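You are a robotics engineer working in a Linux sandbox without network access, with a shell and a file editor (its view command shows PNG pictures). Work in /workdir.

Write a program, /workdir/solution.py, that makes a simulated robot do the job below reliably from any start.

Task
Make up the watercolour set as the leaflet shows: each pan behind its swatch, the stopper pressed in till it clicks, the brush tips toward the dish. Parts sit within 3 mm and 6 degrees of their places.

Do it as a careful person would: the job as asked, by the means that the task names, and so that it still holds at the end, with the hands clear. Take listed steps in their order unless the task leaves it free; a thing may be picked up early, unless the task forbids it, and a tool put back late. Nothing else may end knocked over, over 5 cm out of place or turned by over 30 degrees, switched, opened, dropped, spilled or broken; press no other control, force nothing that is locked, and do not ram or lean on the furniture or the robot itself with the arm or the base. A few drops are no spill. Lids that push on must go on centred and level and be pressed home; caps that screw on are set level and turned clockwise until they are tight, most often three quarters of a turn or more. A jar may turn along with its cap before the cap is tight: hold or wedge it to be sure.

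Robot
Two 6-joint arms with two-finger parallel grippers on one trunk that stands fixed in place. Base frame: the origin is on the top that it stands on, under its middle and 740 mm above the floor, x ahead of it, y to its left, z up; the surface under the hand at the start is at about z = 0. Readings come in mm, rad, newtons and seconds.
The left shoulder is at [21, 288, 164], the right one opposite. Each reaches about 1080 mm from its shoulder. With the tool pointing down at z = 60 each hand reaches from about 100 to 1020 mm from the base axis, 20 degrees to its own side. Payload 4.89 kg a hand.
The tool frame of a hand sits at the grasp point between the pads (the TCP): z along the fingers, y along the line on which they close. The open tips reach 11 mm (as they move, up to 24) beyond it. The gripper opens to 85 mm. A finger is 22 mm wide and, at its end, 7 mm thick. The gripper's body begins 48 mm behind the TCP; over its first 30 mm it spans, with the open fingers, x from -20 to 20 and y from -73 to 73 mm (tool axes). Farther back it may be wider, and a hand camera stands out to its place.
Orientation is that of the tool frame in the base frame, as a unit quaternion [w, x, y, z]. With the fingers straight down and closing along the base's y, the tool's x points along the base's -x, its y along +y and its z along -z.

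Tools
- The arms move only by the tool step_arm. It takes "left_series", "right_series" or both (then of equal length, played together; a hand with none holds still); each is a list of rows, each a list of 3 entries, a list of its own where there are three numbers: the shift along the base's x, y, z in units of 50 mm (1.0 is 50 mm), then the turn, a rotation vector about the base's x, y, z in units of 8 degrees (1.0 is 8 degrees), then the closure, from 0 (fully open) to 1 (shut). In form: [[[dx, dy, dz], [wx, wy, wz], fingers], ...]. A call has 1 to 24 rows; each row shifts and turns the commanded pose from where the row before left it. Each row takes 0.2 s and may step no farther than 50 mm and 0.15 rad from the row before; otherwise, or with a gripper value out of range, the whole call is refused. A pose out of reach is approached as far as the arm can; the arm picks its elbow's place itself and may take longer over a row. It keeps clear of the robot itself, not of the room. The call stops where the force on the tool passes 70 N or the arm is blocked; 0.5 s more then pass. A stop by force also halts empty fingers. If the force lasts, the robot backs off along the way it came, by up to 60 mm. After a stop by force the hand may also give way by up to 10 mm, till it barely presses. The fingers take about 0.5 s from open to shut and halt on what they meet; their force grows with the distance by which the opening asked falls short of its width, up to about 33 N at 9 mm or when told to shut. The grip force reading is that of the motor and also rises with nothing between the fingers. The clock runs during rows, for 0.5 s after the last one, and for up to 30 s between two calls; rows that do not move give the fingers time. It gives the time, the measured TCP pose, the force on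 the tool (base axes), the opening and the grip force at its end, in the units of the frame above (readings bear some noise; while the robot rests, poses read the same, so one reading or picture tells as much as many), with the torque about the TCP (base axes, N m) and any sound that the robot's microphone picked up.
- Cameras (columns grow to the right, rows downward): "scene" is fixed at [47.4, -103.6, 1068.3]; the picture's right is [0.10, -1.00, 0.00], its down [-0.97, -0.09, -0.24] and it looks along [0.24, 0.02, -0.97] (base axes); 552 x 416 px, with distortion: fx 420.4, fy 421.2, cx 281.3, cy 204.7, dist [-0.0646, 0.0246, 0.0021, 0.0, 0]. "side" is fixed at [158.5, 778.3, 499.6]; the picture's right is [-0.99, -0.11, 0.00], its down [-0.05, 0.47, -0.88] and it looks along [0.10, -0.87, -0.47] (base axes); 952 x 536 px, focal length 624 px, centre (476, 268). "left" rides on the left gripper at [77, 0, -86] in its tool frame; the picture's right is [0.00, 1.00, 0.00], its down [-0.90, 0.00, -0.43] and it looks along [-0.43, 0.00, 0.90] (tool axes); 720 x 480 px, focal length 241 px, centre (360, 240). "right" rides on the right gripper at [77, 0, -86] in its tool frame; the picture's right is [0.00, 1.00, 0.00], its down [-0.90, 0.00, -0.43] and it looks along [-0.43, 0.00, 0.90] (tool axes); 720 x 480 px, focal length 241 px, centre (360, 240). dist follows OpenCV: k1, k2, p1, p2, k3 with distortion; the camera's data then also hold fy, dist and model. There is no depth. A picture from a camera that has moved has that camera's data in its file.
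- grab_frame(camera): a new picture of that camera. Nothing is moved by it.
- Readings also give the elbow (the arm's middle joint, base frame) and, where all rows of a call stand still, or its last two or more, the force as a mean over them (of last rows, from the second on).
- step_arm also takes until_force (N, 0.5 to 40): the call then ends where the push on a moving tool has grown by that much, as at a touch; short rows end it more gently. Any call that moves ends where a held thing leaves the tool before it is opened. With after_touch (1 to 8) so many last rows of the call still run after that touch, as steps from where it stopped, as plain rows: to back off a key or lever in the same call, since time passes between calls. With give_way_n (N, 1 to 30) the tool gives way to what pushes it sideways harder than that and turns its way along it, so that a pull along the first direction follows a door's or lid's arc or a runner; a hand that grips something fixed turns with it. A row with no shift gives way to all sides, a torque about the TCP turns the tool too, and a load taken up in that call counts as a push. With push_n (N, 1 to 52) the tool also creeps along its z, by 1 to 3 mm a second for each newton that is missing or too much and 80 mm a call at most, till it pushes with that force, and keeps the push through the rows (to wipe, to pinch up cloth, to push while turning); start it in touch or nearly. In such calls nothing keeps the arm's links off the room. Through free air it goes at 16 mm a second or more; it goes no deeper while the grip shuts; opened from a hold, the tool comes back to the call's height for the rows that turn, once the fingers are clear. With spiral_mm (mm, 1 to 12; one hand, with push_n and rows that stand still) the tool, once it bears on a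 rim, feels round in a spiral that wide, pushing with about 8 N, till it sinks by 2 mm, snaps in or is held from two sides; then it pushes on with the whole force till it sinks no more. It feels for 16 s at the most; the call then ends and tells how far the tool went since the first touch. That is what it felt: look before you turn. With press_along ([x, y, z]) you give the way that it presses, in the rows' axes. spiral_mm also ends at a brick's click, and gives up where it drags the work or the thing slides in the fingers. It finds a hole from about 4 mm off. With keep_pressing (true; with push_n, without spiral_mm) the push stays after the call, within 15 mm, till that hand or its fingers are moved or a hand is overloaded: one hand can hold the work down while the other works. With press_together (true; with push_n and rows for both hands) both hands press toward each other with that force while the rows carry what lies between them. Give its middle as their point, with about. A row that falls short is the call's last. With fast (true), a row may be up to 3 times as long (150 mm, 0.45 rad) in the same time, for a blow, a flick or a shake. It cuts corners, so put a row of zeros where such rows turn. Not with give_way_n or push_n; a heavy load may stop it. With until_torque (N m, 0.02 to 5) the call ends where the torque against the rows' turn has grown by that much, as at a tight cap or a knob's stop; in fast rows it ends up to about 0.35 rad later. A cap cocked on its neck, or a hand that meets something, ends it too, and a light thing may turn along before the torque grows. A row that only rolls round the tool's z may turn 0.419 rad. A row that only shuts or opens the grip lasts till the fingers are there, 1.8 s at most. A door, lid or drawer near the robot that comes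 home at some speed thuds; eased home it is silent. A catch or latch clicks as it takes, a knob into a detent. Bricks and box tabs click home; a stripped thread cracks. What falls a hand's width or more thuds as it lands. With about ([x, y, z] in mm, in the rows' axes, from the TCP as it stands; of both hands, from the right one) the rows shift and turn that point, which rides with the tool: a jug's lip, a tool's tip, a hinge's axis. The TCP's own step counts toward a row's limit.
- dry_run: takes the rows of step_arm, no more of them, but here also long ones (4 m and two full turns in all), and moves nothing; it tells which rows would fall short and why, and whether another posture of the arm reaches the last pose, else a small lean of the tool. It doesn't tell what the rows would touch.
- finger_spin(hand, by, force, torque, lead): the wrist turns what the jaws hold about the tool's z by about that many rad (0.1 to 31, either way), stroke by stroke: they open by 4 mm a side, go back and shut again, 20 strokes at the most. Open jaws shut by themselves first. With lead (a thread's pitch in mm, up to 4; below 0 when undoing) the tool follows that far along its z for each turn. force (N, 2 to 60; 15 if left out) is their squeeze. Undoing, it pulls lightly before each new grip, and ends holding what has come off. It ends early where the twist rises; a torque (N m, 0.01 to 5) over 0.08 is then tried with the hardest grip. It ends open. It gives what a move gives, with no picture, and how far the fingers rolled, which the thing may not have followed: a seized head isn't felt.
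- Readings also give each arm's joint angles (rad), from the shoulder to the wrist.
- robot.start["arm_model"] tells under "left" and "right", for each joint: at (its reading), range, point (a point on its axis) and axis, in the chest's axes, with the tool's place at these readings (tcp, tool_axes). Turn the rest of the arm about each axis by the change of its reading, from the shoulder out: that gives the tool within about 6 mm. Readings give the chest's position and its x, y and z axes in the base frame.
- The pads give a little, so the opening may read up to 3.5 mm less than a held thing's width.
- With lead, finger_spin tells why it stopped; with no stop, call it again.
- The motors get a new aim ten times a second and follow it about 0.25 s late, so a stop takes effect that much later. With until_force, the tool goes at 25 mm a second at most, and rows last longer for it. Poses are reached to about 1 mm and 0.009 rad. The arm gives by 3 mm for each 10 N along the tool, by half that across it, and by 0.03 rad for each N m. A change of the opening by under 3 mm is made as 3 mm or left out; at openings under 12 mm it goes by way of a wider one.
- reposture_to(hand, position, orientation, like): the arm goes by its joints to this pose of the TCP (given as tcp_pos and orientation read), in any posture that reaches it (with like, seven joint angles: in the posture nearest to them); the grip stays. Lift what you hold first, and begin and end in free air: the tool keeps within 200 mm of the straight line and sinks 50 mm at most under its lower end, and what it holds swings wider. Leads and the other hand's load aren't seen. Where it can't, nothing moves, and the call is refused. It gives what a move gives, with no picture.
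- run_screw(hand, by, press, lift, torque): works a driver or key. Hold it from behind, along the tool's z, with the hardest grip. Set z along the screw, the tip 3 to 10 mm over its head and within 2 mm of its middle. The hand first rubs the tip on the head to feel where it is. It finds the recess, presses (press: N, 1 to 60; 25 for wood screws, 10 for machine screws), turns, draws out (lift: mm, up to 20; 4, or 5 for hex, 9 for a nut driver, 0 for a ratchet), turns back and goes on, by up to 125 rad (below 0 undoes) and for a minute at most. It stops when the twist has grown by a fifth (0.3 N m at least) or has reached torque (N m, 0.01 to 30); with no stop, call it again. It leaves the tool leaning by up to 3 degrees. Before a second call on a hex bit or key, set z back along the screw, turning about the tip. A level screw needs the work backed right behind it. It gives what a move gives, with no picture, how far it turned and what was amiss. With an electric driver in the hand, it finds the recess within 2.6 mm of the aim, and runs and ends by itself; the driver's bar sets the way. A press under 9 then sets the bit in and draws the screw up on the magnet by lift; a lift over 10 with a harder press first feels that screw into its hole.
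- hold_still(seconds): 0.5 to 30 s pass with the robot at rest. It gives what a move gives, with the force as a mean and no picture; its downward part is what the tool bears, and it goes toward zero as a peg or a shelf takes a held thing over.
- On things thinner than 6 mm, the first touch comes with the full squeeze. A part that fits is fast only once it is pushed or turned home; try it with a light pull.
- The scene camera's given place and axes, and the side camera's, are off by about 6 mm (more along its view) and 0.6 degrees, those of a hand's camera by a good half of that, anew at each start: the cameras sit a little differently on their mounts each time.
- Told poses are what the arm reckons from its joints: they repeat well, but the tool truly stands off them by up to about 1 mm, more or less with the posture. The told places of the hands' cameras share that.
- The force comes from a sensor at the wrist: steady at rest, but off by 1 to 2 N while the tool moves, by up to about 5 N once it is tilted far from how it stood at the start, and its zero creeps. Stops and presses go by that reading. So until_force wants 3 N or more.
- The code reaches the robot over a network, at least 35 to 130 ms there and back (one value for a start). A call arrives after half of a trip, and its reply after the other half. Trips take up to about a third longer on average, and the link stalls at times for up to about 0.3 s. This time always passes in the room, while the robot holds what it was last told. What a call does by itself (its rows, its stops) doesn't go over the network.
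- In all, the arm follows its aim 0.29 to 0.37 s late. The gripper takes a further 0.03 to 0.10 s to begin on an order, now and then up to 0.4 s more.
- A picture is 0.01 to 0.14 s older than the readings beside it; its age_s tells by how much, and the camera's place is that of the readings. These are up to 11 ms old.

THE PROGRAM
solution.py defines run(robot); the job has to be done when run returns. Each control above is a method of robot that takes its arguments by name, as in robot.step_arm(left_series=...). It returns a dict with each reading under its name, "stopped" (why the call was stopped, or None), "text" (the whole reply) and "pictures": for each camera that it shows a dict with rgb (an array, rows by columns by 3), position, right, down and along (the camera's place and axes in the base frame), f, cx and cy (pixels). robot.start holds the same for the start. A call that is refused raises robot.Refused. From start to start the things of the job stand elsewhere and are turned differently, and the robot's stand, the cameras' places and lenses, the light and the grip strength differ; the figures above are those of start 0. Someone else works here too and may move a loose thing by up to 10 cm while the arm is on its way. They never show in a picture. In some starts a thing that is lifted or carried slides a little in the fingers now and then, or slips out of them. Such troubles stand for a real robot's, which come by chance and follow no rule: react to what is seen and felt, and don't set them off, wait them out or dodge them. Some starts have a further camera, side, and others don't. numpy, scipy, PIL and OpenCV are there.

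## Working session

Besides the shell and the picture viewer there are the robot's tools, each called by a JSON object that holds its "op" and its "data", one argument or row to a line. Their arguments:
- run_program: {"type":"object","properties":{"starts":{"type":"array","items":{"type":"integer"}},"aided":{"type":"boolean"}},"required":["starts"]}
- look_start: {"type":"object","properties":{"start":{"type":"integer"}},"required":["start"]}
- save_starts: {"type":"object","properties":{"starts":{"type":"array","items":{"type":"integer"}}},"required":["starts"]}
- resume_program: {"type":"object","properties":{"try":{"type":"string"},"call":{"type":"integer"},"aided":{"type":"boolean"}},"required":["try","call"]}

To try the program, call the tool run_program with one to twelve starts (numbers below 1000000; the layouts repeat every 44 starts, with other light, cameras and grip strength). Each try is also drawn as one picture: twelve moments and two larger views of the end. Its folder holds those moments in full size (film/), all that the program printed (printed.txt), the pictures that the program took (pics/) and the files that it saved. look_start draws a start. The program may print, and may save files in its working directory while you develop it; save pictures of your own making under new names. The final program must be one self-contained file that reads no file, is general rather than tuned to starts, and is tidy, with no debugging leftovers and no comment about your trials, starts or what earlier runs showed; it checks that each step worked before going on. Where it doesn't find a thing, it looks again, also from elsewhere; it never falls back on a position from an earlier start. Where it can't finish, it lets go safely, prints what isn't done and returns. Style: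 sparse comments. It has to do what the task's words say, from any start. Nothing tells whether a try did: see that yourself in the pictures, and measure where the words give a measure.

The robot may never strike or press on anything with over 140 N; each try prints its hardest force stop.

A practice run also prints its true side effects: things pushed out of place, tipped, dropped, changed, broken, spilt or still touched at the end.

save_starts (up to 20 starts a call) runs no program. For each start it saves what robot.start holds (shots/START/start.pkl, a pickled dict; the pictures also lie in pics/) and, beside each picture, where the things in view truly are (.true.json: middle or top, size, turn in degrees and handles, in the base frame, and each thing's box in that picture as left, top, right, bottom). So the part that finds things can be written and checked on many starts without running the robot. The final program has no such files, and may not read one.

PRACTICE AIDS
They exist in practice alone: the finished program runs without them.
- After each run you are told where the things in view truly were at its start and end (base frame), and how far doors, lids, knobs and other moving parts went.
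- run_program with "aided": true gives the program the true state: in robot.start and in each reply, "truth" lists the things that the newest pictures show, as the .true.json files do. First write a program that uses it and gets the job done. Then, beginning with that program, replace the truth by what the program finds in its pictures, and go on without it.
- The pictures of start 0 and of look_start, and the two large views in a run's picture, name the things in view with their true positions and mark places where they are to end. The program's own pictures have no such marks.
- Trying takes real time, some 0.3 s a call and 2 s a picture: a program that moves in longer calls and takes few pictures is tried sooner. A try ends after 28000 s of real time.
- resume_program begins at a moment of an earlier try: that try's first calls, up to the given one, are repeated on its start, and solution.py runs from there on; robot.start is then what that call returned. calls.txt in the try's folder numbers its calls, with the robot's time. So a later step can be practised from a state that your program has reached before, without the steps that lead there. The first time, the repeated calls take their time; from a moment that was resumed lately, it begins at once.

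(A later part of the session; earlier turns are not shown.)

View /workdir/v/a.png

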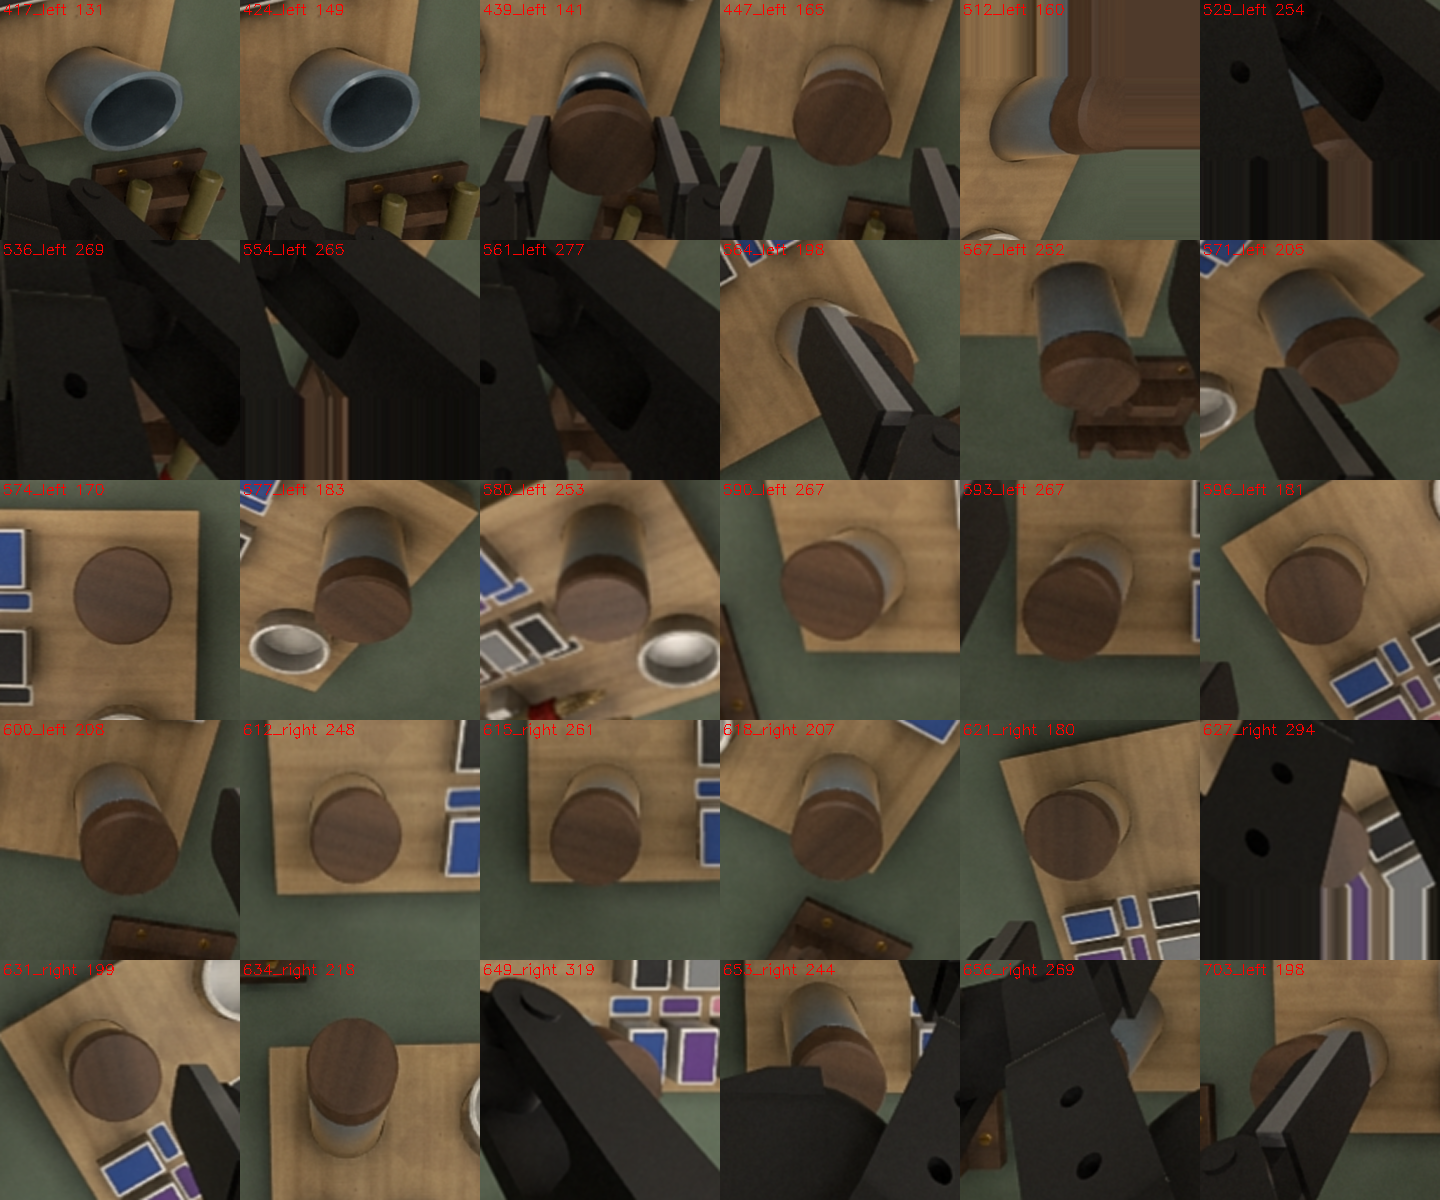

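```bash
cd /workdir && cat src/i_job.py && ls src && wc -l src/* solution.py
```

```text
LOOK_FROM, HOVER = 42.0, 16.0
TRIES, MOVES, TIME_ALLOWED = 12, 6, 2700


@dataclass
class Grasp:
    part: Part
    arm: Arm
    park: int
    turn: float
    lean: float
    opening: float
    held: Pose
    goal: Pose = None
    bias: Pose = None

    @property
    def key(self):
        return self.arm.hand, round(math.degrees(self.turn)), round(math.degrees(self.lean))

    @property
    def width(self):
        return self.part.kind.width(self.turn)

    @property
    def holds(self):
        return abs(self.arm.opening + 0.7 - self.width) < 3.3

    def load(self):
        """Spheres round the held part, with room for it to slide down and for long ends to droop."""
        spheres = self.part.kind.spheres()
        spheres[:, 2] -= 4 + 0.3 * np.maximum(np.abs(spheres[:, 0] - self.held.inv().p[0]) - 40, 0)
        return carry(self.held, spheres)

    def over(self, goal):
        """Where the tool waits before it sets the part down in a pose."""
        tool = goal @ self.held.inv()
        spheres = carry(tool, self.load())
        return tool.shifted(max(HOVER, 3 - (spheres[:, 2] - spheres[:, 3]).min()) * UP)


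class Odds:
    """Where a hole may truly be, about the place that the pictures give for it; x is toward the camera's view."""
    OFFSETS = corners(np.linspace(-2, 2, 17), np.linspace(-2, 2, 17), (0,))
    ENTERS = cdist(OFFSETS, OFFSETS, 'chebyshev') < 0.55

    def __init__(self):
        self.odds = (1 + norm(self.OFFSETS / (0.9, 0.5, 1)) ** 2) ** -2

    def missed(self, at):
        self.odds[np.abs(self.OFFSETS - at)[:, :2].max(1) < 0.6] *= 0.15

    def best(self):
        return self.OFFSETS[(self.ENTERS @ self.odds).argmax()]


def lifted(tool):
    return backed_off(tool, 24).shifted(3 * UP)


class Planner(Body):
    """Chooses the hand and the grip for a part."""

    def grips(self, part, batch, banned):
        """The ways to grip a part where it lies, best first."""
        kind, options = part.kind, []
        for arm in self.arms:
            parks, spaces = self.usable_parks(arm), {}
            for turn, (lean, offset) in itertools.product(kind.turns, batch):
                hold = kind.hold(turn, lean, offset)
                tool = part.pose @ hold
                stops = [(arm.chain.inverse(p), p) for p in (tool, backed_off(tool, LOOK_FROM))]
                if any(q is None for q, _ in stops) or not kind.landings(part.pose, turn, lean):
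                    continue
                for (park, others), slack in itertools.product(parks, (13, 7)):
                    opening = kind.width(turn) + slack
                    if (park, opening) not in spaces:
                        spaces[park, opening] = Space(self.room, arm, others, opening, [part])
                    spare = np.min([spaces[park, opening].spare(q, p, 1) for q, p in stops], 0)
                    grasp = Grasp(part, arm, park, turn, lean, opening, hold.inv())
                    if spare.min() > 0 and grasp.key not in banned:
                        cost = (0.4 * (arm is not self.active) + 0.5 * (park != parks[0][0]) + (park > 0)
                                + 0.15 * (13 - slack) - 0.2 * min(spare[-1], 5) + 0.06 * max(COMFORT - spare)
                                + 3 * abs(lean) + 0.3 * abs(stops[0][0][5]) + norm(tool.p - arm.chain.point[0]) / 500
                                + (kind.period and abs(math.sin(turn - kind.turns[0]))))
                        options.append((cost, grasp, others))
                        break
        return [option[1:] for option in sorted(options, key=lambda o: o[0])]

    def deliveries(self, grasp, others, goals, start):
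        """The poses at the goals to which a grip can bring its part, each with the way there from start."""
        room, arm, part, hold = self.room, grasp.arm, grasp.part, grasp.held.inv()
        space = Space(room, arm, others, grasp.width + 6, [part])
        loaded = Space(room, arm, others, grasp.width, [part], grasp.load())
        roll = arm.chain.inverse(start)
        for goal in goals if roll is not None else ():
            options = []
            for pose in part.kind.landings(goal, grasp.turn, grasp.lean):
                tool = pose @ hold
                q = arm.chain.inverse(tool)
                spare = np.full(1, -1) if q is None else space.spare(q, tool, 0.2)
                if spare.min() > 0 and space.fits(backed_off(tool, LOOK_FROM), 0.2) > 0:
                    off = max(norm(tool(CAMERA_AT)[:2] - room.tray((-25, 20, 0))[:2]), 60)
                    options.append((0.2 * abs(q[5] - roll[5]) + off / 60 + 0.06 * max(COMFORT - spare), pose))
            for _, pose in sorted(options, key=lambda o: o[0])[:2]:
                for legs in itertools.islice(loaded.routes(start, grasp.over(pose)), 1):
                    yield pose, legs + [[pose @ hold]]

    def plan(self, part, goals, banned):
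        """A grip that also lets the part be carried to one of the goals and be let go there."""
        for batch in part.kind.styles:
            tried = Counter()
            for grasp, others in self.grips(part, batch, banned):
                arm, tool = grasp.arm, part.pose @ grasp.held.inv()
                tried[arm, grasp.lean] += 1
                if tried[arm, grasp.lean] > 4:
                    continue
                for grasp.goal, carry_legs in self.deliveries(grasp, others, goals, lifted(tool)):
                    try:
                        self.use(arm, grasp.park)
                    except Trouble:
                        break
                    space = Space(self.room, arm, others, arm.openings_to(grasp.opening))
                    for legs in itertools.islice(space.routes(arm.pose, backed_off(tool, LOOK_FROM), arm.q), 1):
                        if arm.can_follow(legs + [[tool], [lifted(tool)]] + carry_legs):
                            return grasp
        return None


class Job(Planner):
    """Picks each part up and sets it into its place."""
    holding = None

    def look_before_grip(self, part, view):
        """The part's exact pose, provided that it still lies where it was seen."""
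        kind, was = part.kind, part.pose
        fit = kind.fit([view], was, part.colour, reaches=(6, 3, 2))
        rivals = [kind.fit([view], pose, part.colour)
                  for pose in kind.spot([view], window_round(was.p, max(kind.size) + 20), was.p[2], 2)]
        dbg('pre', part.name, fit.support, fit.count, fit.pose.p - was.p)
        if (fit.support < 0.55 or not self.room.has_colour(part, view, fit.pose) or norm(fit.pose.p - was.p) > 5
                or any(r.support > fit.support and 4 < norm(r.pose.p - fit.pose.p) < 18 for r in rivals)):
            raise Trouble(f'the {part.name} is not where it was')
        return fit.pose if kind.period else Pose(fit.pose.p, was.R)

    def take(self, grasp):
        arm, part, hold = grasp.arm, grasp.part, grasp.held.inv()
        self.travel(arm, backed_off(part.pose @ hold, LOOK_FROM), grasp.opening)
        view = self.look(arm)
        part.pose = self.look_before_grip(part, view)
        tool = (part.pose @ hold).shifted(arm.pose.p - view.tool.p - arm.deeper * UP)
        arm.reach(backed_off(tool, 24), step=25)
        stopped = arm.move(tool, step=5, until_force=6)
        if stopped and norm(arm.pose.p - tool.p) > 1.8:
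            dbg('met', arm.pose.p - tool.p, arm.force)
            raise Trouble(f'the fingers did not get down to the {part.name}: {stopped}')
        arm.settle(tool, 0.8, 2)
        arm.move(opening=0, hold=3)
        dbg('grip', arm.opening, arm.force, 'at', arm.pose.p - tool.p)
        # Fingers that stand too high climb onto the part as they shut, and lift the hand.
        if arm.pose.p[2] > tool.p[2] + 1.3 and not arm.deeper:
            arm.deeper = 1.6
            raise Trouble(f'the fingers rode up on the {part.name}')
        if not grasp.holds:
            raise Trouble(f'the fingers missed the {part.name}')
        view = self.look(arm)
        leeway = ON_TABLE if part.pose.tilt < 0.01 else part.kind.leeway / 4
        fit = part.kind.fit([view], part.pose, part.colour, leeway, axes=part.pose.R)
        if fit.support < 0.4:
            raise Trouble(f'the {part.name} does not sit well in the fingers')
        part.pose = fit.pose
        grasp.held, grasp.bias = view.tool.inv() @ fit.pose, flat(0, 0)
        grasp.bias = self.in_hand(view, grasp).pose.inv() @ fit.pose
        dbg('held', fit.support, grasp.held.p, 'bias', grasp.bias.p, np.degrees(rotvec(grasp.bias.R)))

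    @staticmethod
    def in_hand(view, grasp):
        """The held part in a picture. It can slide down between the pads, and swing about the line between them."""
        kind, colour = grasp.part.kind, grasp.part.colour
        start, axes = view.tool @ grasp.held @ grasp.bias.inv(), rz(heading(view.tool))
        best, pivot = None, start(kind.grip)
        for sway, swing, slide in [(kind.sway, 0, 0), *itertools.product((0.03,), (0, 0.15, -0.15), (0, 4, 8, 12))]:
            turn, leeway = rot(swing * axes[:, 1]), (0.03, 0.3, 4, 0.003, sway, 0.01 if kind.period else 1e-4)
            guess = Pose(pivot + turn @ (start.p - pivot) - slide * UP, turn @ start.R)
            fit = kind.fit([view], guess, colour, leeway, (5, 3, 2), axes)
            if best is None or fit.support > best.support + 0.06:
                best = fit
            if best.support > 0.8:
                break
        best.pose = best.pose @ grasp.bias
        return best

    @staticmethod
    def check_held(grasp):
        if not grasp.holds:
            raise Trouble(f'the {grasp.part.name} slipped out of the fingers')

    def lift(self, grasp):
        tool, self.holding = grasp.arm.aim, grasp
        grasp.arm.reach(tool.shifted(3 * UP), lifted(tool), step=12)
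        self.check_held(grasp)

    def carry_over(self, grasp):
        self.travel(grasp.arm, grasp.over(grasp.goal), step=36, but=[grasp.part], load=grasp.load())
        self.check_held(grasp)

    def ease_in(self, grasp, seat):
        """Whether a few light pushes get the held part in; one that catches on an edge slides on with each."""
        arm, entry = grasp.arm, grasp.part.kind.entry
        floor = arm.aim.p[2] - entry - 4.5
        for _ in range(3):
            arm.move(arm.aim.at_height(floor), step=2, until_force=7)
            dbg('zres', _, arm.pose.p[2] - seat.p[2])
            self.check_held(grasp)
            if arm.pose.p[2] - seat.p[2] < entry - 3.2:
                return True
        return False

    def put(self, grasp, place):
        """Sets the held part into its place, given in the tray's frame."""
        arm, part, kind, odds = grasp.arm, grasp.part, grasp.part.kind, Odds()
        for attempt in range(12):
            view = self.look(arm)
            fit = self.in_hand(view, grasp)
            if fit.support < 0.45:
                raise Trouble(f'the {part.name} has turned in the fingers')
            goal = self.see_tray(view, self.room.tray(place.p), [fit.pose(kind.hull())]) @ place
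            goal = goal @ flat(0, 0, 0, 0 if kind.period else (goal.inv() @ fit.pose).yaw)
            dbg('  hand', fit.support, 'slid', (grasp.held.inv() @ view.tool.inv() @ fit.pose).p, np.degrees(rotvec((grasp.held.inv() @ view.tool.inv() @ fit.pose).R)), 'rel', (goal.inv() @ fit.pose).p, np.degrees(rotvec((goal.inv() @ fit.pose).R)))
            axes = rz(heading(arm.pose))
            if attempt:
                odds.missed((fit.pose.p - goal.p) @ axes)
            seat = goal.shifted(axes @ odds.best()) @ fit.pose.inv() @ arm.pose
            above = seat.shifted((kind.entry + 2) * UP)
            if attempt:
                arm.reach(arm.aim.at_height(above.p[2]))
            arm.settle(above, 0.35)
            if self.ease_in(grasp, seat):
                dbg('  down', attempt, 'aim', odds.best()[:2], 'end', (arm.pose.p - seat.p) @ axes, arm.force @ axes, arm.moment @ axes)
                part.pose = self.room.tray @ place
                return
            dbg('  down', attempt, 'aim', odds.best()[:2], 'end', (arm.pose.p - seat.p) @ axes, arm.force @ axes, arm.moment @ axes)
        raise Trouble(f'the {part.name} does not go into its place')

    def let_go(self, grasp):
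        arm, self.holding = grasp.arm, None
        arm.move(opening=grasp.width + 6, hold=3)
        arm.reach(backed_off(arm.aim, 14), backed_off(arm.aim, LOOK_FROM), step=14, hold=1)

    def set_down(self, grasp):
        """Lowers the held part until it stands on what is below it."""
        arm = grasp.arm
        height = (arm.pose @ grasp.held)(grasp.part.kind.hull())[:, 2].min()
        arm.move(arm.aim.shifted(-(height + 3) * UP), step=4, until_force=7)
        self.check_held(grasp)
        grasp.part.come_to_rest(arm.pose @ grasp.held)
        self.let_go(grasp)

    def put_aside(self, grasp):
        arm = grasp.arm
        arm.move(arm.pose.shifted(12 * UP), step=6)
        spots = self.room.free_spots(grasp.part, 6)
        for grasp.goal, _ in self.deliveries(grasp, self.other(arm).body(), spots, arm.pose):
            with suppress(Trouble):
                self.carry_over(grasp)
                break
            self.check_held(grasp)
        self.set_down(grasp)

    def free_hand(self):
        """After a trouble: sets down what is still held, and draws the open hand back."""
        arm, grasp = self.active, self.holding
        if grasp is not None:
            with suppress(Trouble):
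                self.check_held(grasp)
                self.put_aside(grasp)
            if self.holding is not None:
                grasp.part.pose, self.holding = flat(*arm.pose.p[:2]), None
        with suppress(Trouble):
            if arm.asked == 0:
                arm.move(opening=min(FULL_OPENING, arm.opening + 8), hold=3)
            if arm.pose.p[2] < 70:
                arm.move(backed_off(arm.pose, 30), step=15)

    def press_home(self, part):
        """Presses on the stopper's top with shut fingers until it clicks."""
        arm, top = self.active, part.pose((part.kind.size[2] + tip_reach(0)) * UP)
        space = Space(self.room, arm, self.other(arm).body(), 0)
        tools = [Pose(top, pointing_down(heading(arm.pose) + turn)) for turn in (0, 1, -1, 2, -2, 3)]
        tool = next((t for t in tools if space.fits(t.shifted(3 * UP), 0) > 0), None)
        if tool is None:
            raise Trouble('the stopper cannot be pressed from here')
        self.travel(arm, tool.shifted(16 * UP), 0)
        arm.move(hold=2)
        for force in (24, 38):
            arm.settle(tool.shifted(6 * UP), 0.6, 2)
            arm.move(tool.shifted(-18 * UP), step=1.5, until_force=force)
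            dbg('press', arm.pose.p - tool.p, arm.force, arm.clicked)
            if arm.clicked:
                break
        arm.reach(tool.shifted(8 * UP), tool.shifted(30 * UP), step=12)
        arm.move(opening=50, hold=3)
        if not any(a.clicked for a in self.arms):
            raise Trouble('the stopper did not click')

    def seen_in_place(self, part, view, tray, least=0.5):
        guess = (tray @ part.place).shifted((part.kind is STOPPER and not part.placed) * 1.4 * UP)
        fit = part.kind.fit([view], guess, part.colour)
        dbg('seated', part.name, fit.support, fit.count, (guess.inv() @ fit.pose).p, np.degrees((guess.inv() @ fit.pose).yaw))
        return (fit.support > least and fit.count > 15 and part.sits_right(fit.pose, tray)
                and self.room.has_colour(part, view, fit.pose))

    def fetch(self, part, banned):
        """Brings a part to its place, or first to a spot on the table, to be righted or gripped anew."""
        grasp = None if part.fallen else self.plan(part, [self.room.tray @ part.place], banned)
        direct = grasp is not None
        grasp = grasp or self.plan(part, self.room.free_spots(part, 3), banned)
        if grasp is None:
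            banned.clear()
            raise Trouble(f'there is no way to grip the {part.name}')
        dbg('plan', part.name, grasp.key, grasp.park, grasp.opening, grasp.arm.clock, direct)
        place = self.room.tray.inv() @ grasp.goal
        banned.add(grasp.key)
        self.take(grasp)
        self.lift(grasp)
        banned.clear()
        self.carry_over(grasp)
        if not direct:
            self.set_down(grasp)
            part.doubted = not part.fallen
            return
        self.put(grasp, place)
        self.let_go(grasp)
        view = self.look(grasp.arm)
        tray = self.see_tray(view, part.pose.p, [part.solid()])
        grasp.arm.correct_mount(tray(place.p)[2] - place.p[2])
        if not self.seen_in_place(part, view, tray):
            raise Trouble(f'the {part.name} does not sit in its place')
        part.pose = self.room.tray @ part.place

    @property
    def late(self):
        return max(arm.clock for arm in self.arms) > TIME_ALLOWED

    def attend(self, part):
        """Keeps at one part until it is in its place or the tries are spent."""
        room, banned, fetched = self.room, set(), 0
        for _ in range(TRIES):
            try:
                if room.tray_doubted:
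                    self.locate_tray()
                if part.doubted:
                    was = part.pose
                    self.search(part)
                    if was is not None and norm(part.pose.p - was.p) > 8:
                        banned.clear()
                if not part.sits_right(part.pose, room.tray):
                    if fetched == MOVES:
                        return
                    self.fetch(part, banned)
                    fetched += 1
                if part.sits_right(part.pose, room.tray):
                    if part.kind is STOPPER:
                        self.press_home(part)
                    part.placed = True
                    return
            except Trouble as trouble:
                print(f'{part.name}: {trouble}')
                self.free_hand()
                part.doubted = True
                if isinstance(trouble, Lost) or self.late:
                    return

    def inspect(self):
        """Looks the tray over. A part that another one rests on is vouched for by that one."""
        room, views, seen = self.room, [], set()
        for _ in range(3):
            for view in self.look_at(room.tray((0, 0, TRAY_TOP)), 210, views):
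                views.append(view)
                tray = self.see_tray(view, room.tray.p)
                for part in reversed(room.parts):
                    if part.placed and part not in seen and self.seen_in_place(part, view, tray, 0.35):
                        seen |= {part, *room.supports(part)}
            if all(part in seen for part in room.parts if part.placed):
                return
        for part in room.parts:
            if part.placed and part not in seen:
                print(f'The {part.name} is not seen in its place')
                part.placed, part.doubted = False, True

    def make_up(self):
        room = self.room
        for arm in self.arms:
            arm.rise_over_leaflet()
        self.survey()
        for _ in range(3):
            for part in room.parts:
                if not part.placed and all(p.placed for p in room.supports(part)) and not self.late:
                    self.attend(part)
            try:
                if room.tray_doubted:
                    self.locate_tray()
                self.inspect()
            except Trouble as trouble:
                print(f'Looking the set over: {trouble}')
                continue
            if all(part.placed for part in room.parts):
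                return

    def withdraw(self):
        self.free_hand()
        for arm in (self.active, self.other(self.active)):
            with suppress(Trouble):
                self.park(arm)


def run(robot):
    job = Job(robot)
    try:
        job.make_up()
    except Exception as trouble:
        print(f'Stopped: {trouble}')
    with suppress(Knocked):
        job.withdraw()
    missing = [part.name for part in job.room.parts if not part.placed]
    print(f'Not done: {", ".join(missing)}.' if missing else 'The set is made up.')
a_base.py
b_view.py
c_kin.py
d_edges.py
e_find.py
f_room.py
g_arm.py
h_eyes.py
i_job.py
   116 src/a_base.py
   193 src/b_view.py
    82 src/c_kin.py
   176 src/d_edges.py
   335 src/e_find.py
   222 src/f_room.py
   132 src/g_arm.py
   258 src/h_eyes.py
   426 src/i_job.py
  1935 solution.py
  3875 total
```

View /workdir/v/b.png

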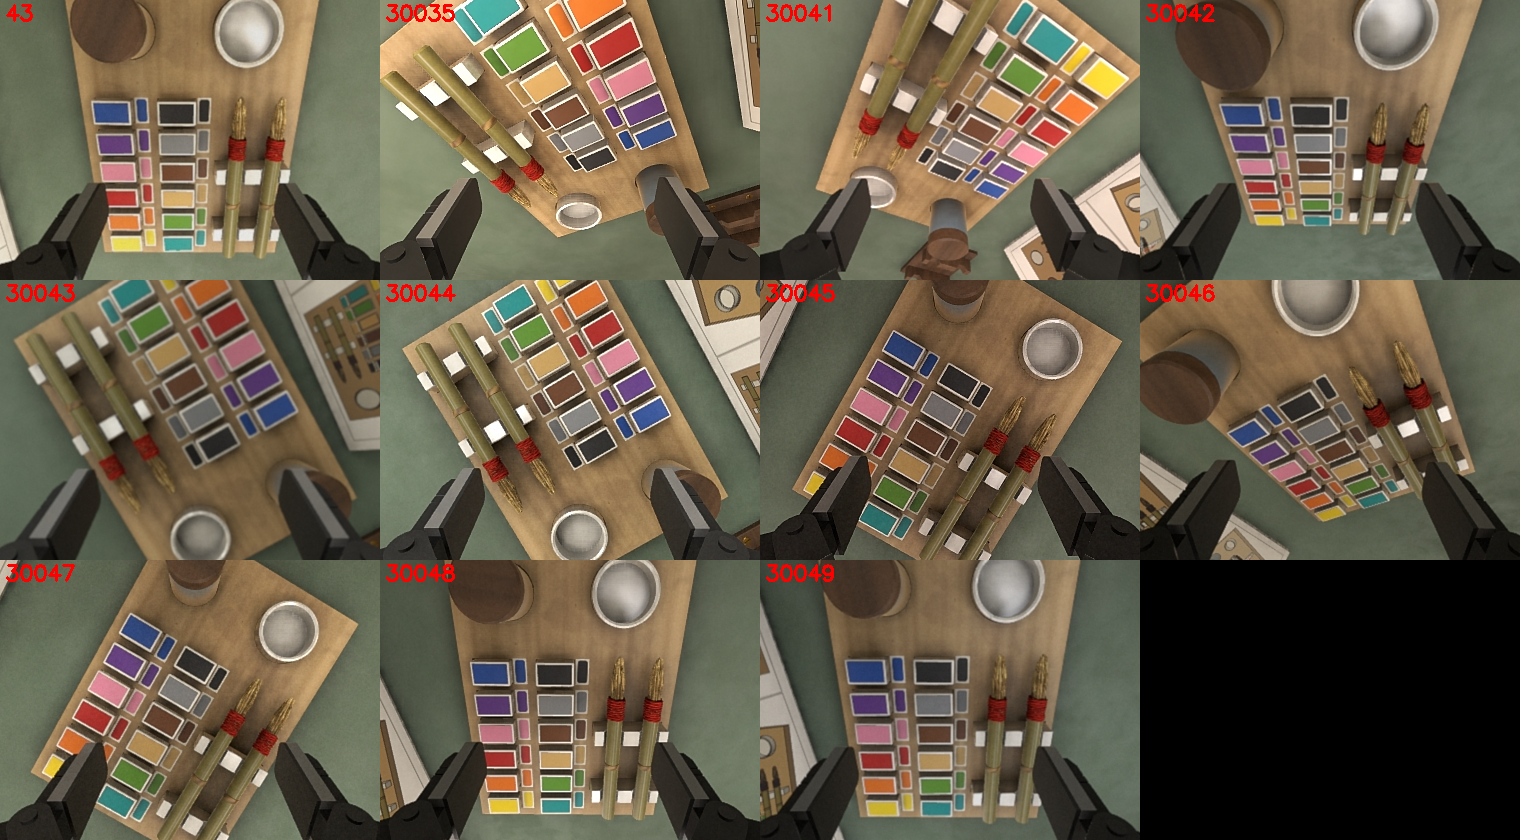

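```bash
cd /workdir && cat src/h_eyes.py && cat src/f_room.py
```

```text
# Camera places for the left hand, as x, y, z, yaw and lean in degrees; the right hand's are mirrored.
SURVEY = [(290, 300, 310, 0, -25), (290, 290, 300, 0, 5), (290, 60, 300, 0, 5), (250, 20, 300, 0, -25),
          (300, -70, 230, 60, -8), (300, 70, 230, -80, -8)]
TABLE = (-40, -620, 680, 560)


def window_round(point, reach):
    return point[0] - reach, point[1] - reach, point[0] + reach, point[1] + reach


def in_window(pose, window):
    return ((pose.p[:2] > window[:2]) & (pose.p[:2] < window[2:])).all()


def nearest_views(views, point, count=4):
    point = np.asarray(point, float)
    return sorted((v for v in views if v.sees(point[None])[0]), key=lambda v: norm(v.C - point))[:count]


class Body:
    """Both arms in the room: moving about and looking."""

    def __init__(self, robot):
        self.arms = [Arm(robot, hand) for hand in HANDS]
        self.active, self.room = self.arms[0], Room()

    def other(self, arm):
        return self.arms[arm is self.arms[0]]

    def travel(self, arm, goal, opening=None, step=49, **carried):
        space = Space(self.room, arm, self.other(arm).body(), arm.openings_to(opening), **carried)
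        legs = next(filter(arm.can_follow, space.routes(arm.pose, goal, arm.q, planning=False)), None)
        if legs is None:
            raise Trouble(f'there is no free way for the {arm.hand} hand')
        for i, leg in enumerate(legs):
            arm.reach(*leg, step=step, opening=opening if i or len(legs) == 1 else None, hold=i == len(legs) - 1)

    def park(self, arm, park=0):
        """Takes an arm to one of its waiting places; the other arm makes way where it has to."""
        other = self.other(arm)
        for way in (None, *range(len(other.parks))):
            with suppress(Trouble):
                if arm.parked != park:
                    if way is not None and other.parked != way:
                        self.travel(other, other.parks[way])
                        other.parked = way
                    self.travel(arm, arm.parks[park])
                    arm.parked = park
                return
        raise Trouble(f'the {arm.hand} arm cannot get out of the way')

    def use(self, arm, park=0):
        self.park(self.other(arm), park)
        self.active = arm

    def usable_parks(self, arm):
        """The places where the other arm can wait, its present one first, each with the room it takes."""
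        other = self.other(arm)
        space = Space(self.room, other, arm.body()[:5], FULL_OPENING)
        order = sorted(range(len(other.parks)), key=lambda k: k != other.parked)
        return [(k, other.body(other.parks[k])) for k in order if space.fits(other.parks[k]) > 0]

    def look(self, arm):
        links = np.r_[arm.chain.links(arm.q)[:Chain.WRIST.start], self.other(arm).body(), MAST]
        return arm.picture(links, self.room.leaflet)

    def look_round(self):
        views = []
        for arm in (self.active, self.other(self.active)):
            self.use(arm)
            for x, y, z, yaw, lean in SURVEY:
                pose = camera_pose((x, y * arm.side, z), math.radians(yaw * arm.side), math.radians(lean))
                try:
                    self.travel(arm, pose, FULL_OPENING)
                    views.append(self.look(arm))
                except Trouble as trouble:
                    print(f'One view left out: {trouble}')
        return views

    def look_at(self, point, distance, earlier=()):
        """A picture of a point from where it is in plain sight, and not from the side of the earlier views."""
        options = []
        for arm in self.arms:
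            park, others = self.usable_parks(arm)[0]
            space = Space(self.room, arm, others, FULL_OPENING)
            for yaw, lean in itertools.product(np.arange(12) * PI / 6, np.radians([-22, -5, 12])):
                sight = rz(yaw) @ [math.sin(CAMERA_TILT + lean), 0, -math.cos(CAMERA_TILT + lean)]
                pose = camera_pose(point - distance * sight, yaw, lean)
                q = arm.chain.inverse(pose)
                if q is None or (space.spare(q, pose) < COMFORT / 2).any():
                    continue
                line = np.c_[point - np.linspace(25, distance, 12)[:, None] * sight, np.full(12, 15)]
                if min(gap(line, np.r_[others, MAST, arm.chain.links(q)[:Chain.WRIST.start]]),
                       self.room.leaflet_gaps(line).min() + 10) < 0:
                    continue
                alike = max((unit(point - v.C) @ sight for v in earlier), default=0)
                cost = np.abs(q - arm.q).max() + 2 * (arm is not self.active) + lean
                options.append((cost + 12 * max(alike - 0.8, 0) + 20 * (alike > 0.95), arm, park, pose))
        for _, arm, park, pose in sorted(options, key=lambda o: o[0])[:6]:
            try:
                self.use(arm, park)
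                self.travel(arm, pose, FULL_OPENING)
                return [self.look(arm)]
            except Trouble:
                continue
        return []

    def locate_tray(self):
        """Looks round for the tray. Gives the views, and the cameras' true mounts as these show them."""
        views = []
        for _ in range(2):
            views += self.look_round()
            tray = find_tray(views)
            if tray is not None:
                tray, mounts = calibrate(views, tray, {arm.hand: arm.mount for arm in self.arms})
                self.room.set_tray(tray)
                self.room.tray_doubted = False
                return views, mounts
        raise Lost('the tray was not found')

    def survey(self):
        """Finds the tray, the cameras' true mounts, the leaflet, the walls and the parts."""
        room = self.room
        views, mounts = self.locate_tray()
        for arm in self.arms:
            arm.mount = mounts[arm.hand]
        room.leaflet = find_leaflet(views)
        for view in views:
            view.leaflet = room.leaflet
            view.set_mount(view.mount)
        room.far, room.right = find_bounds(views)
        for part, colour in zip(room.parts, swatch_colours(views, room.tray)):
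            part.colour = colour
        self.take_stock(views, TABLE, 0.5, laid_out=True)
        for part in room.parts:
            if part.kind is BRUSH and part.pose is not None and part.pose.p[2] > 0:
                room.add_stand(part.pose)

    def see_tray(self, view, near, solids=()):
        """The tray as this very picture shows it, round a point and apart from what stands in front."""
        room = self.room
        view = view.without([p.solid() for p in room.parts if p.placed] + list(solids))
        edges = tray_edges()
        edges = edges[norm(room.tray(edges[:, :3]) - near) < 170]
        for reaches in ((4, 2, 2), (10, 6, 3, 2), (20, 12, 6, 3, 2)):
            fit = fit_pose([view], lambda v, p: edges, room.tray, (3, 3, 1, 0.004, 0.004, 0.02), reaches,
                           pivot=room.tray.inv()(near))
            if fit.support > 0.7:
                break
        dbg('  tray', fit.support, fit.count, fit.pose.p - room.tray.p, np.degrees(fit.pose.yaw - room.tray.yaw))
        if fit.support < 0.62:
            room.tray_doubted = True
            raise Trouble('the tray is not where it was')
        room.set_tray(fit.pose)
        return fit.pose

    def guesses(self, kind, views, window, laid_out):
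        """Rough poses for loose things of one kind. As first laid out, they stand on the table or the brush stand."""
        room = self.room
        levels = [0.0, STAND_FLOOR] if kind is BRUSH else [0.0]
        poses = [room.tray @ p.place for p in room.parts if p.kind.upright is kind and not p.placed and not laid_out]
        wider = window + np.array([-1, -1, 1, 1]) * (max(kind.size) / 2 + 12)
        for z in levels if laid_out else (0.0, 9.0, TRAY_TOP, 28.0):
            for pose in kind.spot(views, wider, z, 30 if kind is PAN else 8):
                on_leaflet = room.leaflet is not None and room.leaflet_gaps(np.r_[pose.p[:2], 0, 0][None])[0] < 3
                if not on_leaflet and not (room.on_tray(pose.p) and (laid_out or z == 0)):
                    poses.append(pose)
        return [pose for pose in poses if in_window(pose, window)]

    def sightings(self, kind, views, window, laid_out, known):
        """Things of one kind other than the known ones, each as its quality, pose and paint."""
        room, found, distinct = self.room, [], []
        levels = np.array([0.0, TRAY_TOP] + [p.place.p[2] for p in room.parts if p.kind.upright is kind])
        for pose in self.guesses(kind, views, window, laid_out):
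            near = nearest_views(views, pose(kind.seen_at * UP))
            paint, fits = Paint(near, pose(kind.paint)), []
            if not laid_out and len(near) > 1:
                fit = kind.fit(near, pose, paint.colour, kind.leeway, (5, 4, 3, 2), pose.R)
                level = levels[np.abs(levels - fit.pose.p[2]).argmin()]
                if fit.pose.tilt < 0.07 and abs(fit.pose.p[2] - level) < 2.5:
                    pose = flat(*fit.pose.p[:2], level, fit.pose.yaw)
                else:
                    fits.append((fit, 0.08))
            if pose.p[2] in levels:
                fits.append((kind.fit(near, pose, paint.colour), 0))
            least = 0.66 if room.on_tray(pose.p) else 0.5
            found += [(fit.support - doubt, fit.pose, paint) for fit, doubt in fits
                      if fit.support - doubt > least and fit.count > 20 and room.could_lie(kind, fit.pose, known)]
        for sighting in sorted(found, key=lambda s: -s[0]):
            if all(norm(sighting[1].p[:2] - s[1].p[:2]) > 14 for s in distinct):
                distinct.append(sighting)
        return distinct

    def take_stock(self, views, window, least=0.75, laid_out=False):
        """Brings the places of the loose parts in a window up to date, from sightings of some least quality."""
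        for kind in KINDS:
            alike = [p for p in self.room.parts if p.kind.upright is kind]
            wanted = [p for p in alike if not p.placed and (p.doubted or in_window(p.pose, window))]
            if not wanted:
                continue
            found = self.sightings(kind, views, window, laid_out, [p for p in alike if p not in wanted])
            found = [sighting for sighting in found if sighting[0] > least]
            cost = np.full((len(wanted), len(found) + len(wanted)), 1.0)
            for (i, part), (j, (quality, pose, paint)) in itertools.product(enumerate(wanted), enumerate(found)):
                cost[i, j] = 0.5 * (1 - quality) + self.room.colour_miss(part, paint)
                if part.pose is not None:
                    cost[i, j] += 0.05 * min(norm(pose.p - part.pose.p) / 50, 1) - 0.1
            for i, j in zip(*linear_sum_assignment(cost)):
                part = wanted[i]
                if j < len(found):
                    part.kind, part.pose, part.doubted = kind, found[j][1], False
                    if laid_out and kind is PAN:
                        part.colour = 0.4 * part.colour + 0.6 * found[j][2].toward(part.colour)
                    dbg('stock', part.name, part.pose.p, np.degrees(part.pose.yaw), np.degrees(part.pose.tilt), found[j][0], cost[i, j])
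                elif not part.doubted:
                    part.doubted = len(nearest_views(views, part.pose(kind.size[2] * UP))) > 1

    def find_fallen(self, part, views, window):
        """Takes a part to be the best sighting of its sort on its side or upside down, if there is one."""
        upright = part.kind.upright
        known = [p for p in self.room.parts if p is not part and p.pose is not None and not p.doubted]
        found = [(quality, kind, pose) for kind in upright.fallen
                 for quality, pose, paint in self.sightings(kind, views, window, False, known)
                 if quality > 0.7 and upright.shows_top(views, pose, paint.colour) <= 0]
        if found:
            _, kind, pose = max(found, key=lambda sighting: sighting[0])
            ways = (pose, pose @ flat(0, 0, 0, PI))
            part.pose = max(ways, key=lambda way: upright.shows_top(views, way @ kind.frame, part.colour))
            part.kind, part.doubted = kind, False
            dbg('fallen', part.name, kind.size, part.pose.p, np.degrees(part.pose.yaw), np.degrees(part.pose.tilt), _, np.array([upright.shows_top(views, way @ kind.frame, part.colour) for way in ways]))

    def is_seen(self, part, views, window):
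        self.take_stock(views, window)
        if part.doubted and len(views) > 2:
            self.find_fallen(part, views, window)
        return not part.doubted

    def search(self, part):
        """Looks for a part round the place where it was last, then all over the table."""
        views = []
        if part.pose is not None:
            point = np.r_[part.pose.p[:2], 10]
            for distance in (220, 220, 290):
                views += self.look_at(point, distance, views)
                if len(views) > 1 and self.is_seen(part, views, window_round(point, 150)):
                    return
        views += self.look_round()
        if self.is_seen(part, views, TABLE):
            return
        for x, y in itertools.product((370, 220, 520, 70), (-420, -250, -85, 85, 250, 420)):
            point = np.array([x, y, 10.0])
            more = self.look_at(point, 240)
            views += more
            if more and self.is_seen(part, nearest_views(views, point, 3), window_round(point, 130)):
                return
        self.take_stock(views, TABLE, 0.55)
        if part.doubted:
            raise Lost(f'the {part.name} was not found')
CRUISE = 52.0
# Room to keep where it can be had: toward the two walls, the mast, the other arm, the shoulder, the leaflet, things.
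COMFORT = np.array([14, 14, 22, 28, 33, 6, 0])
# What a route keeps, best first: room to spare, room while crossing past the leaflet and over things, and room to the
# joints' limits. No plan counts on the last, so that an arm that ends up a little off its plan still gets away.
STANDARDS = [(COMFORT, (0, 8), JOINT_MARGIN), (0, (0, 0), JOINT_MARGIN), (-3, (-3, -3), -0.02)]
# Room that is left to other people's things: the middle's x, how far it is to the left of the tray, and the size.
NEIGHBOURS = [(400, 840, (800, 600, 40)), (640, 940, (400, 600, 280))]


def block(pose, size, round_=False):
    """An upright obstacle as x, y, yaw, half sizes, corner radius and top."""
    halves = (0, 0, size[0] / 2) if round_ else (size[0] / 2, size[1] / 2, 0)
    return (*pose.p[:2], pose.yaw, *halves, pose.p[2] + size[2])


def block_gaps(spheres, blocks):
    x, y, yaw, hx, hy, radius, top = np.asarray(blocks, float).T
    dx, dy, c, s = spheres[:, :1] - x, spheres[:, 1:2] - y, np.cos(yaw), np.sin(yaw)
    side = np.hypot(np.maximum(np.abs(c * dx + s * dy) - hx, 0), np.maximum(np.abs(c * dy - s * dx) - hy, 0))
    return np.hypot(np.maximum(side - radius, 0), np.maximum(spheres[:, 2:3] - top, 0)) - spheres[:, 3:]


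@dataclass(eq=False)
class Part:
    name: str
    kind: Kind
    place: Pose
    colour: np.ndarray = None
    pose: Pose = None
    placed: bool = False
    doubted: bool = True

    @property
    def fallen(self):
        return self.kind is not self.kind.upright

    def block(self):
        solid = self.solid()
        pose = flat(*solid.mean(0)[:2], solid[:, 2].min(), self.pose.yaw)
        return block(pose, np.ptp(pose.inv()(solid), axis=0), not self.kind.period)

    def solid(self):
        return self.pose(self.kind.hull())

    def sits_right(self, pose, tray):
        off = (tray @ self.place).inv() @ pose
        turn = abs(wrap(off.yaw, self.kind.period)) if self.kind.period else 0
        return not self.fallen and norm(off.p[:2]) < 1.9 and abs(off.p[2]) < 2.5 and max(turn, off.tilt) < 0.07

    def come_to_rest(self, pose):
        """Notes how the part lies on the table once it has been let go in a pose."""
        upright = self.kind.upright
        lies = [(kind, way @ kind.frame.inv()) for kind in (upright, *upright.fallen)
                for way in upright.ways_round(pose @ self.kind.frame)]
        self.kind, pose = min(lies, key=lambda lie: round(lie[1].tilt, 2))
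        self.pose = flat(*pose(self.kind.size[2] / 2 * UP)[:2], 0, pose.yaw)


class Room:
    """What is known of the table and the things on it."""

    def __init__(self):
        self.far, self.right = FAR_WALL, RIGHT_WALL
        self.tray = self.leaflet = None
        self.stand, self.tray_doubted = [], False
        colours = 'yellow orange red pink purple blue teal green beige brown grey black'.split()
        self.parts = [Part(f'{c} pan', PAN, flat(*xy, FLOOR)) for c, xy in zip(colours, WELLS)]
        self.parts += [Part('pot', POT, flat(*POT_RECESS, FLOOR)), Part('dish', DISH, flat(*DISH_RECESS, FLOOR)),
                       Part('stopper', STOPPER, flat(*POT_RECESS, FLOOR + POT.size[2] - PLUG))]
        self.parts += [Part(f'{n} rest', REST, flat(*xy, FLOOR)) for n, xy in zip(('left', 'right'), SLOTS)]
        self.parts += [Part(f'{n} brush', BRUSH, flat(*xy, NOTCH_FLOOR)) for n, xy in zip(('back', 'front'), NOTCHES)]

    def set_tray(self, tray):
        self.tray = flat(*tray.p[:2], 0, tray.yaw)
        for part in self.parts:
            if part.placed:
                part.pose = self.tray @ part.place

    def supports(self, part):
        return [p for p in self.parts if type(p.kind.upright) is part.kind.upright.needs]

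    def colour_miss(self, part, paint):
        """Above 1 where a paint is too unlike a pan's, or much more like another pan's."""
        if part.colour is None:
            return 0.0
        gaps = paint.gaps(np.array([p.colour for p in self.parts if p.colour is not None]))
        return 3 * (2 * paint.gaps(part.colour) - gaps.min())

    def has_colour(self, part, view, pose):
        return part.fallen or self.colour_miss(part, Paint([view], pose(PAN.paint))) < 1

    def blocks(self, but=()):
        blocks = [block(flat(0, 0), (4000, 4000, 0))] + self.stand
        if self.tray is not None:
            blocks.append(block(self.tray, TRAY_SIZE))
            blocks += [block(flat(x, self.tray.p[1] + y), size) for x, y, size in NEIGHBOURS]
        return np.array(blocks + [p.block() for p in self.parts if p.pose is not None and p not in but])

    def on_tray(self, point, margin=0):
        return (np.abs(self.tray.inv()(point)[:2]) < np.array(TRAY_SIZE[:2]) / 2 + margin).all()

    def could_lie(self, kind, pose, others):
        """Whether a pose is neither sunk into the table, the tray or other parts, nor up in the air."""
        spheres = carry(pose, kind.spheres())
        low = (spheres[:, 2] - spheres[:, 3]).min()
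        if any((block_gaps(spheres, [part.block()]) < -2.9).mean() > 0.2 for part in others):
            return False
        if self.on_tray(pose.p, -10):
            return low > FLOOR - 4
        leans_on_something = block_gaps(spheres, self.blocks([p for p in self.parts if p.doubted])[1:]).min() < 3
        return low > -3 and (low < 3 and pose.tilt < 0.1 or kind is BRUSH or leans_on_something)

    def free_spots(self, part, count):
        """Places on the bare table where a part can wait with room all round it, the best first."""
        spots = corners(range(140, 500, 20), range(-400, 401, 20), (0,))
        spheres = np.c_[spots, np.full(len(spots), max(part.kind.size) / 2)]
        clear = np.minimum(block_gaps(spheres, self.blocks([part])[1:]).min(1), self.leaflet_gaps(spheres) - 50)
        bases = cdist(spots[:, :2], [(21, 288), (21, -288), (0, 0)]) - (290, 290, 170)
        score = np.minimum(clear, 45) + 0.3 * np.minimum(bases.min(1), 0) - 0.02 * norm(spots - self.tray.p)
        chosen = []
        for i in np.argsort(-score):
            if clear[i] > 18 and len(chosen) < count and all(norm(spots[i] - p.p) > 70 for p in chosen):
                chosen.append(Pose(spots[i], self.tray.R))
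        return chosen

    def add_stand(self, brush):
        self.stand += [block(brush.at_height(0) @ flat(x, 0), size)
                       for x, size in ((-20, (98, 46, 8)), (-53, (13, 46, 26)), (9, (13, 46, 26)))]

    def leaflet_gaps(self, spheres):
        """Before the leaflet is found, all the table's far part counts as leaflet."""
        leaflet, width = (flat(360, 0), 2000) if self.leaflet is None else (self.leaflet, LEAFLET_WIDTH)
        x, y, z = leaflet.inv()(spheres[:, :3]).T
        face = np.maximum((z - 6) * math.cos(LEAFLET_SLOPE) - x * math.sin(LEAFLET_SLOPE), -x)
        outside = np.maximum([face, np.abs(y) - width / 2, z - LEAFLET_HEIGHT], 0)
        return np.hypot(np.maximum(outside[0], outside[2]), outside[1]) - spheres[:, 3]


class Space:
    """The free room of one arm, at one or several openings of its fingers, with the other arm standing still."""

    def __init__(self, room, arm, others, openings, but=(), load=np.zeros((0, 4))):
        self.room, self.arm, self.others, self.blocks = room, arm, others, room.blocks(but)
        self.hand = np.concatenate([*map(hand_spheres, np.unique(openings)), load])

    def spare(self, q, pose, things=8.0):
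        """The room to spare, beyond a margin, toward each sort of obstacle."""
        links, hand = self.arm.chain.links(q), carry(pose, self.hand)
        moving, tip, forearm = np.r_[links[5:], hand], np.r_[links[Chain.WRIST], hand], links[Chain.FOREARM]
        x, y, _, r = moving.T
        gaps = ((y - r).min() - self.room.right, self.room.far - (x + r).max(),
                gap(moving, MAST), gap(moving, self.others), gap(tip, links[Chain.SHOULDER]),
                self.room.leaflet_gaps(np.r_[forearm, hand]).min(),
                block_gaps(np.r_[forearm + (0, 0, 0, 22), hand], self.blocks).min())
        return np.subtract(gaps, (8, 8, 4, 12, 12, things + 2, things))

    def fits(self, pose, things=8.0):
        q = self.arm.chain.inverse(pose)
        return -99.0 if q is None else self.spare(q, pose, things).min()

    def leg(self, a, b, least):
        """Poses from a to b, each a pair of joint angles and pose, by even joint motion at an even height."""
        (qa, pa), (qb, pb) = a, b
        n = max(1, math.ceil(max(norm(pb.p - pa.p) / 22, np.abs(qb - qa).max() / 0.07)))
        straight = norm(pb.p - pa.p) < 130 and norm(rotvec(pb.R @ pa.R.T)) < 0.02
        poses = [None] * n
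        for i in sorted(range(n), key=lambda i: (i + 1) % 5):
            t = (i + 1) / n
            q, p = qa + t * (qb - qa), pa.p + t * (pb.p - pa.p)
            poses[i] = Pose(p, pb.R) if straight or t == 1 else self.arm.chain.forward(q)[0].at_height(p[2])
            if (self.spare(q, poses[i]) < least).any():
                return None
        return poses[(n - 1) % 2::2]

    def shaft(self, end, floor, least, margin):
        """The stops straight above and below an end of a route, from the cruising height up, as far as it is free."""
        pose, stops = end[1], []
        first = max(pose.p[2], floor)
        for heights in ([*np.arange(pose.p[2] + 20, first, 20), *(first + np.r_[0, 12, 30, 55, 85:400:45])],
                        np.arange(pose.p[2] - 45, floor, -45)):
            for z in heights:
                q = end[0] if z == pose.p[2] else self.arm.chain.inverse(pose.at_height(z), margin)
                if q is None or (self.spare(q, pose.at_height(z)) < least).any():
                    break
                if z >= floor:
                    stops.append((abs(z - pose.p[2]), (q, pose.at_height(z))))
        return stops

    def crossings(self, shafts, floor):
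        """The stops of ways between two shafts: first the direct ones, shortest first, then some with a detour."""
        chain, rng = self.arm.chain, np.random.default_rng(0)
        pairs = sorted(itertools.product(*shafts), key=lambda pair: np.sort([stop[0] for stop in pair]) @ (1, 2))
        pairs = [(a, b) for (_, a), (_, b) in pairs]
        yield from pairs
        for k in range(120 if pairs else 0):
            a, b = pairs[rng.integers(len(pairs))]
            q = (a[0] + b[0]) / 2
            middle = chain.forward(q)[0].shifted((100 + k) * rng.uniform(-1, 1, 3))
            detour = chain.inverse(middle.at_height(max(floor, middle.p[2])))
            if detour is not None:
                detour[5] = q[5]
                yield a, (detour, chain.forward(detour)[0]), b

    def routes(self, start, goal, q=None, planning=True, each=3):
        """Lists of legs that lead from start to goal: up as far as needed, across, and down."""
        chain = self.arm.chain
        floor = CRUISE + max((self.hand[:, 3] - self.hand[:, :3] @ pose.R[2]).max() for pose in (start, goal))
        for wanted, crossing, margin in STANDARDS[:-1] if planning else STANDARDS:
            ends = [(chain.inverse(start, margin) if q is None else q, start), (chain.inverse(goal, margin), goal)]
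            if any(end[0] is None for end in ends) or self.spare(*ends[1], 0).min() < -1:
                continue
            least, found = np.minimum(np.minimum(self.spare(*ends[0]), self.spare(*ends[1])) - 2, wanted), 0
            across = np.r_[least[:-2], np.maximum(least[-2:], crossing)]
            for stops in self.crossings([self.shaft(end, floor, least, margin) for end in ends], floor):
                legs = [self.leg(a, b, across) for a, b in zip(stops, stops[1:])]
                if None not in legs:
                    rise = [[stops[0][1]]] if norm(stops[0][1].p - start.p) > 0.1 else []
                    yield rise + legs + ([[goal]] if norm(stops[-1][1].p - goal.p) > 0.1 else [])
                    found += 1
                    if found == each:
                        break
```

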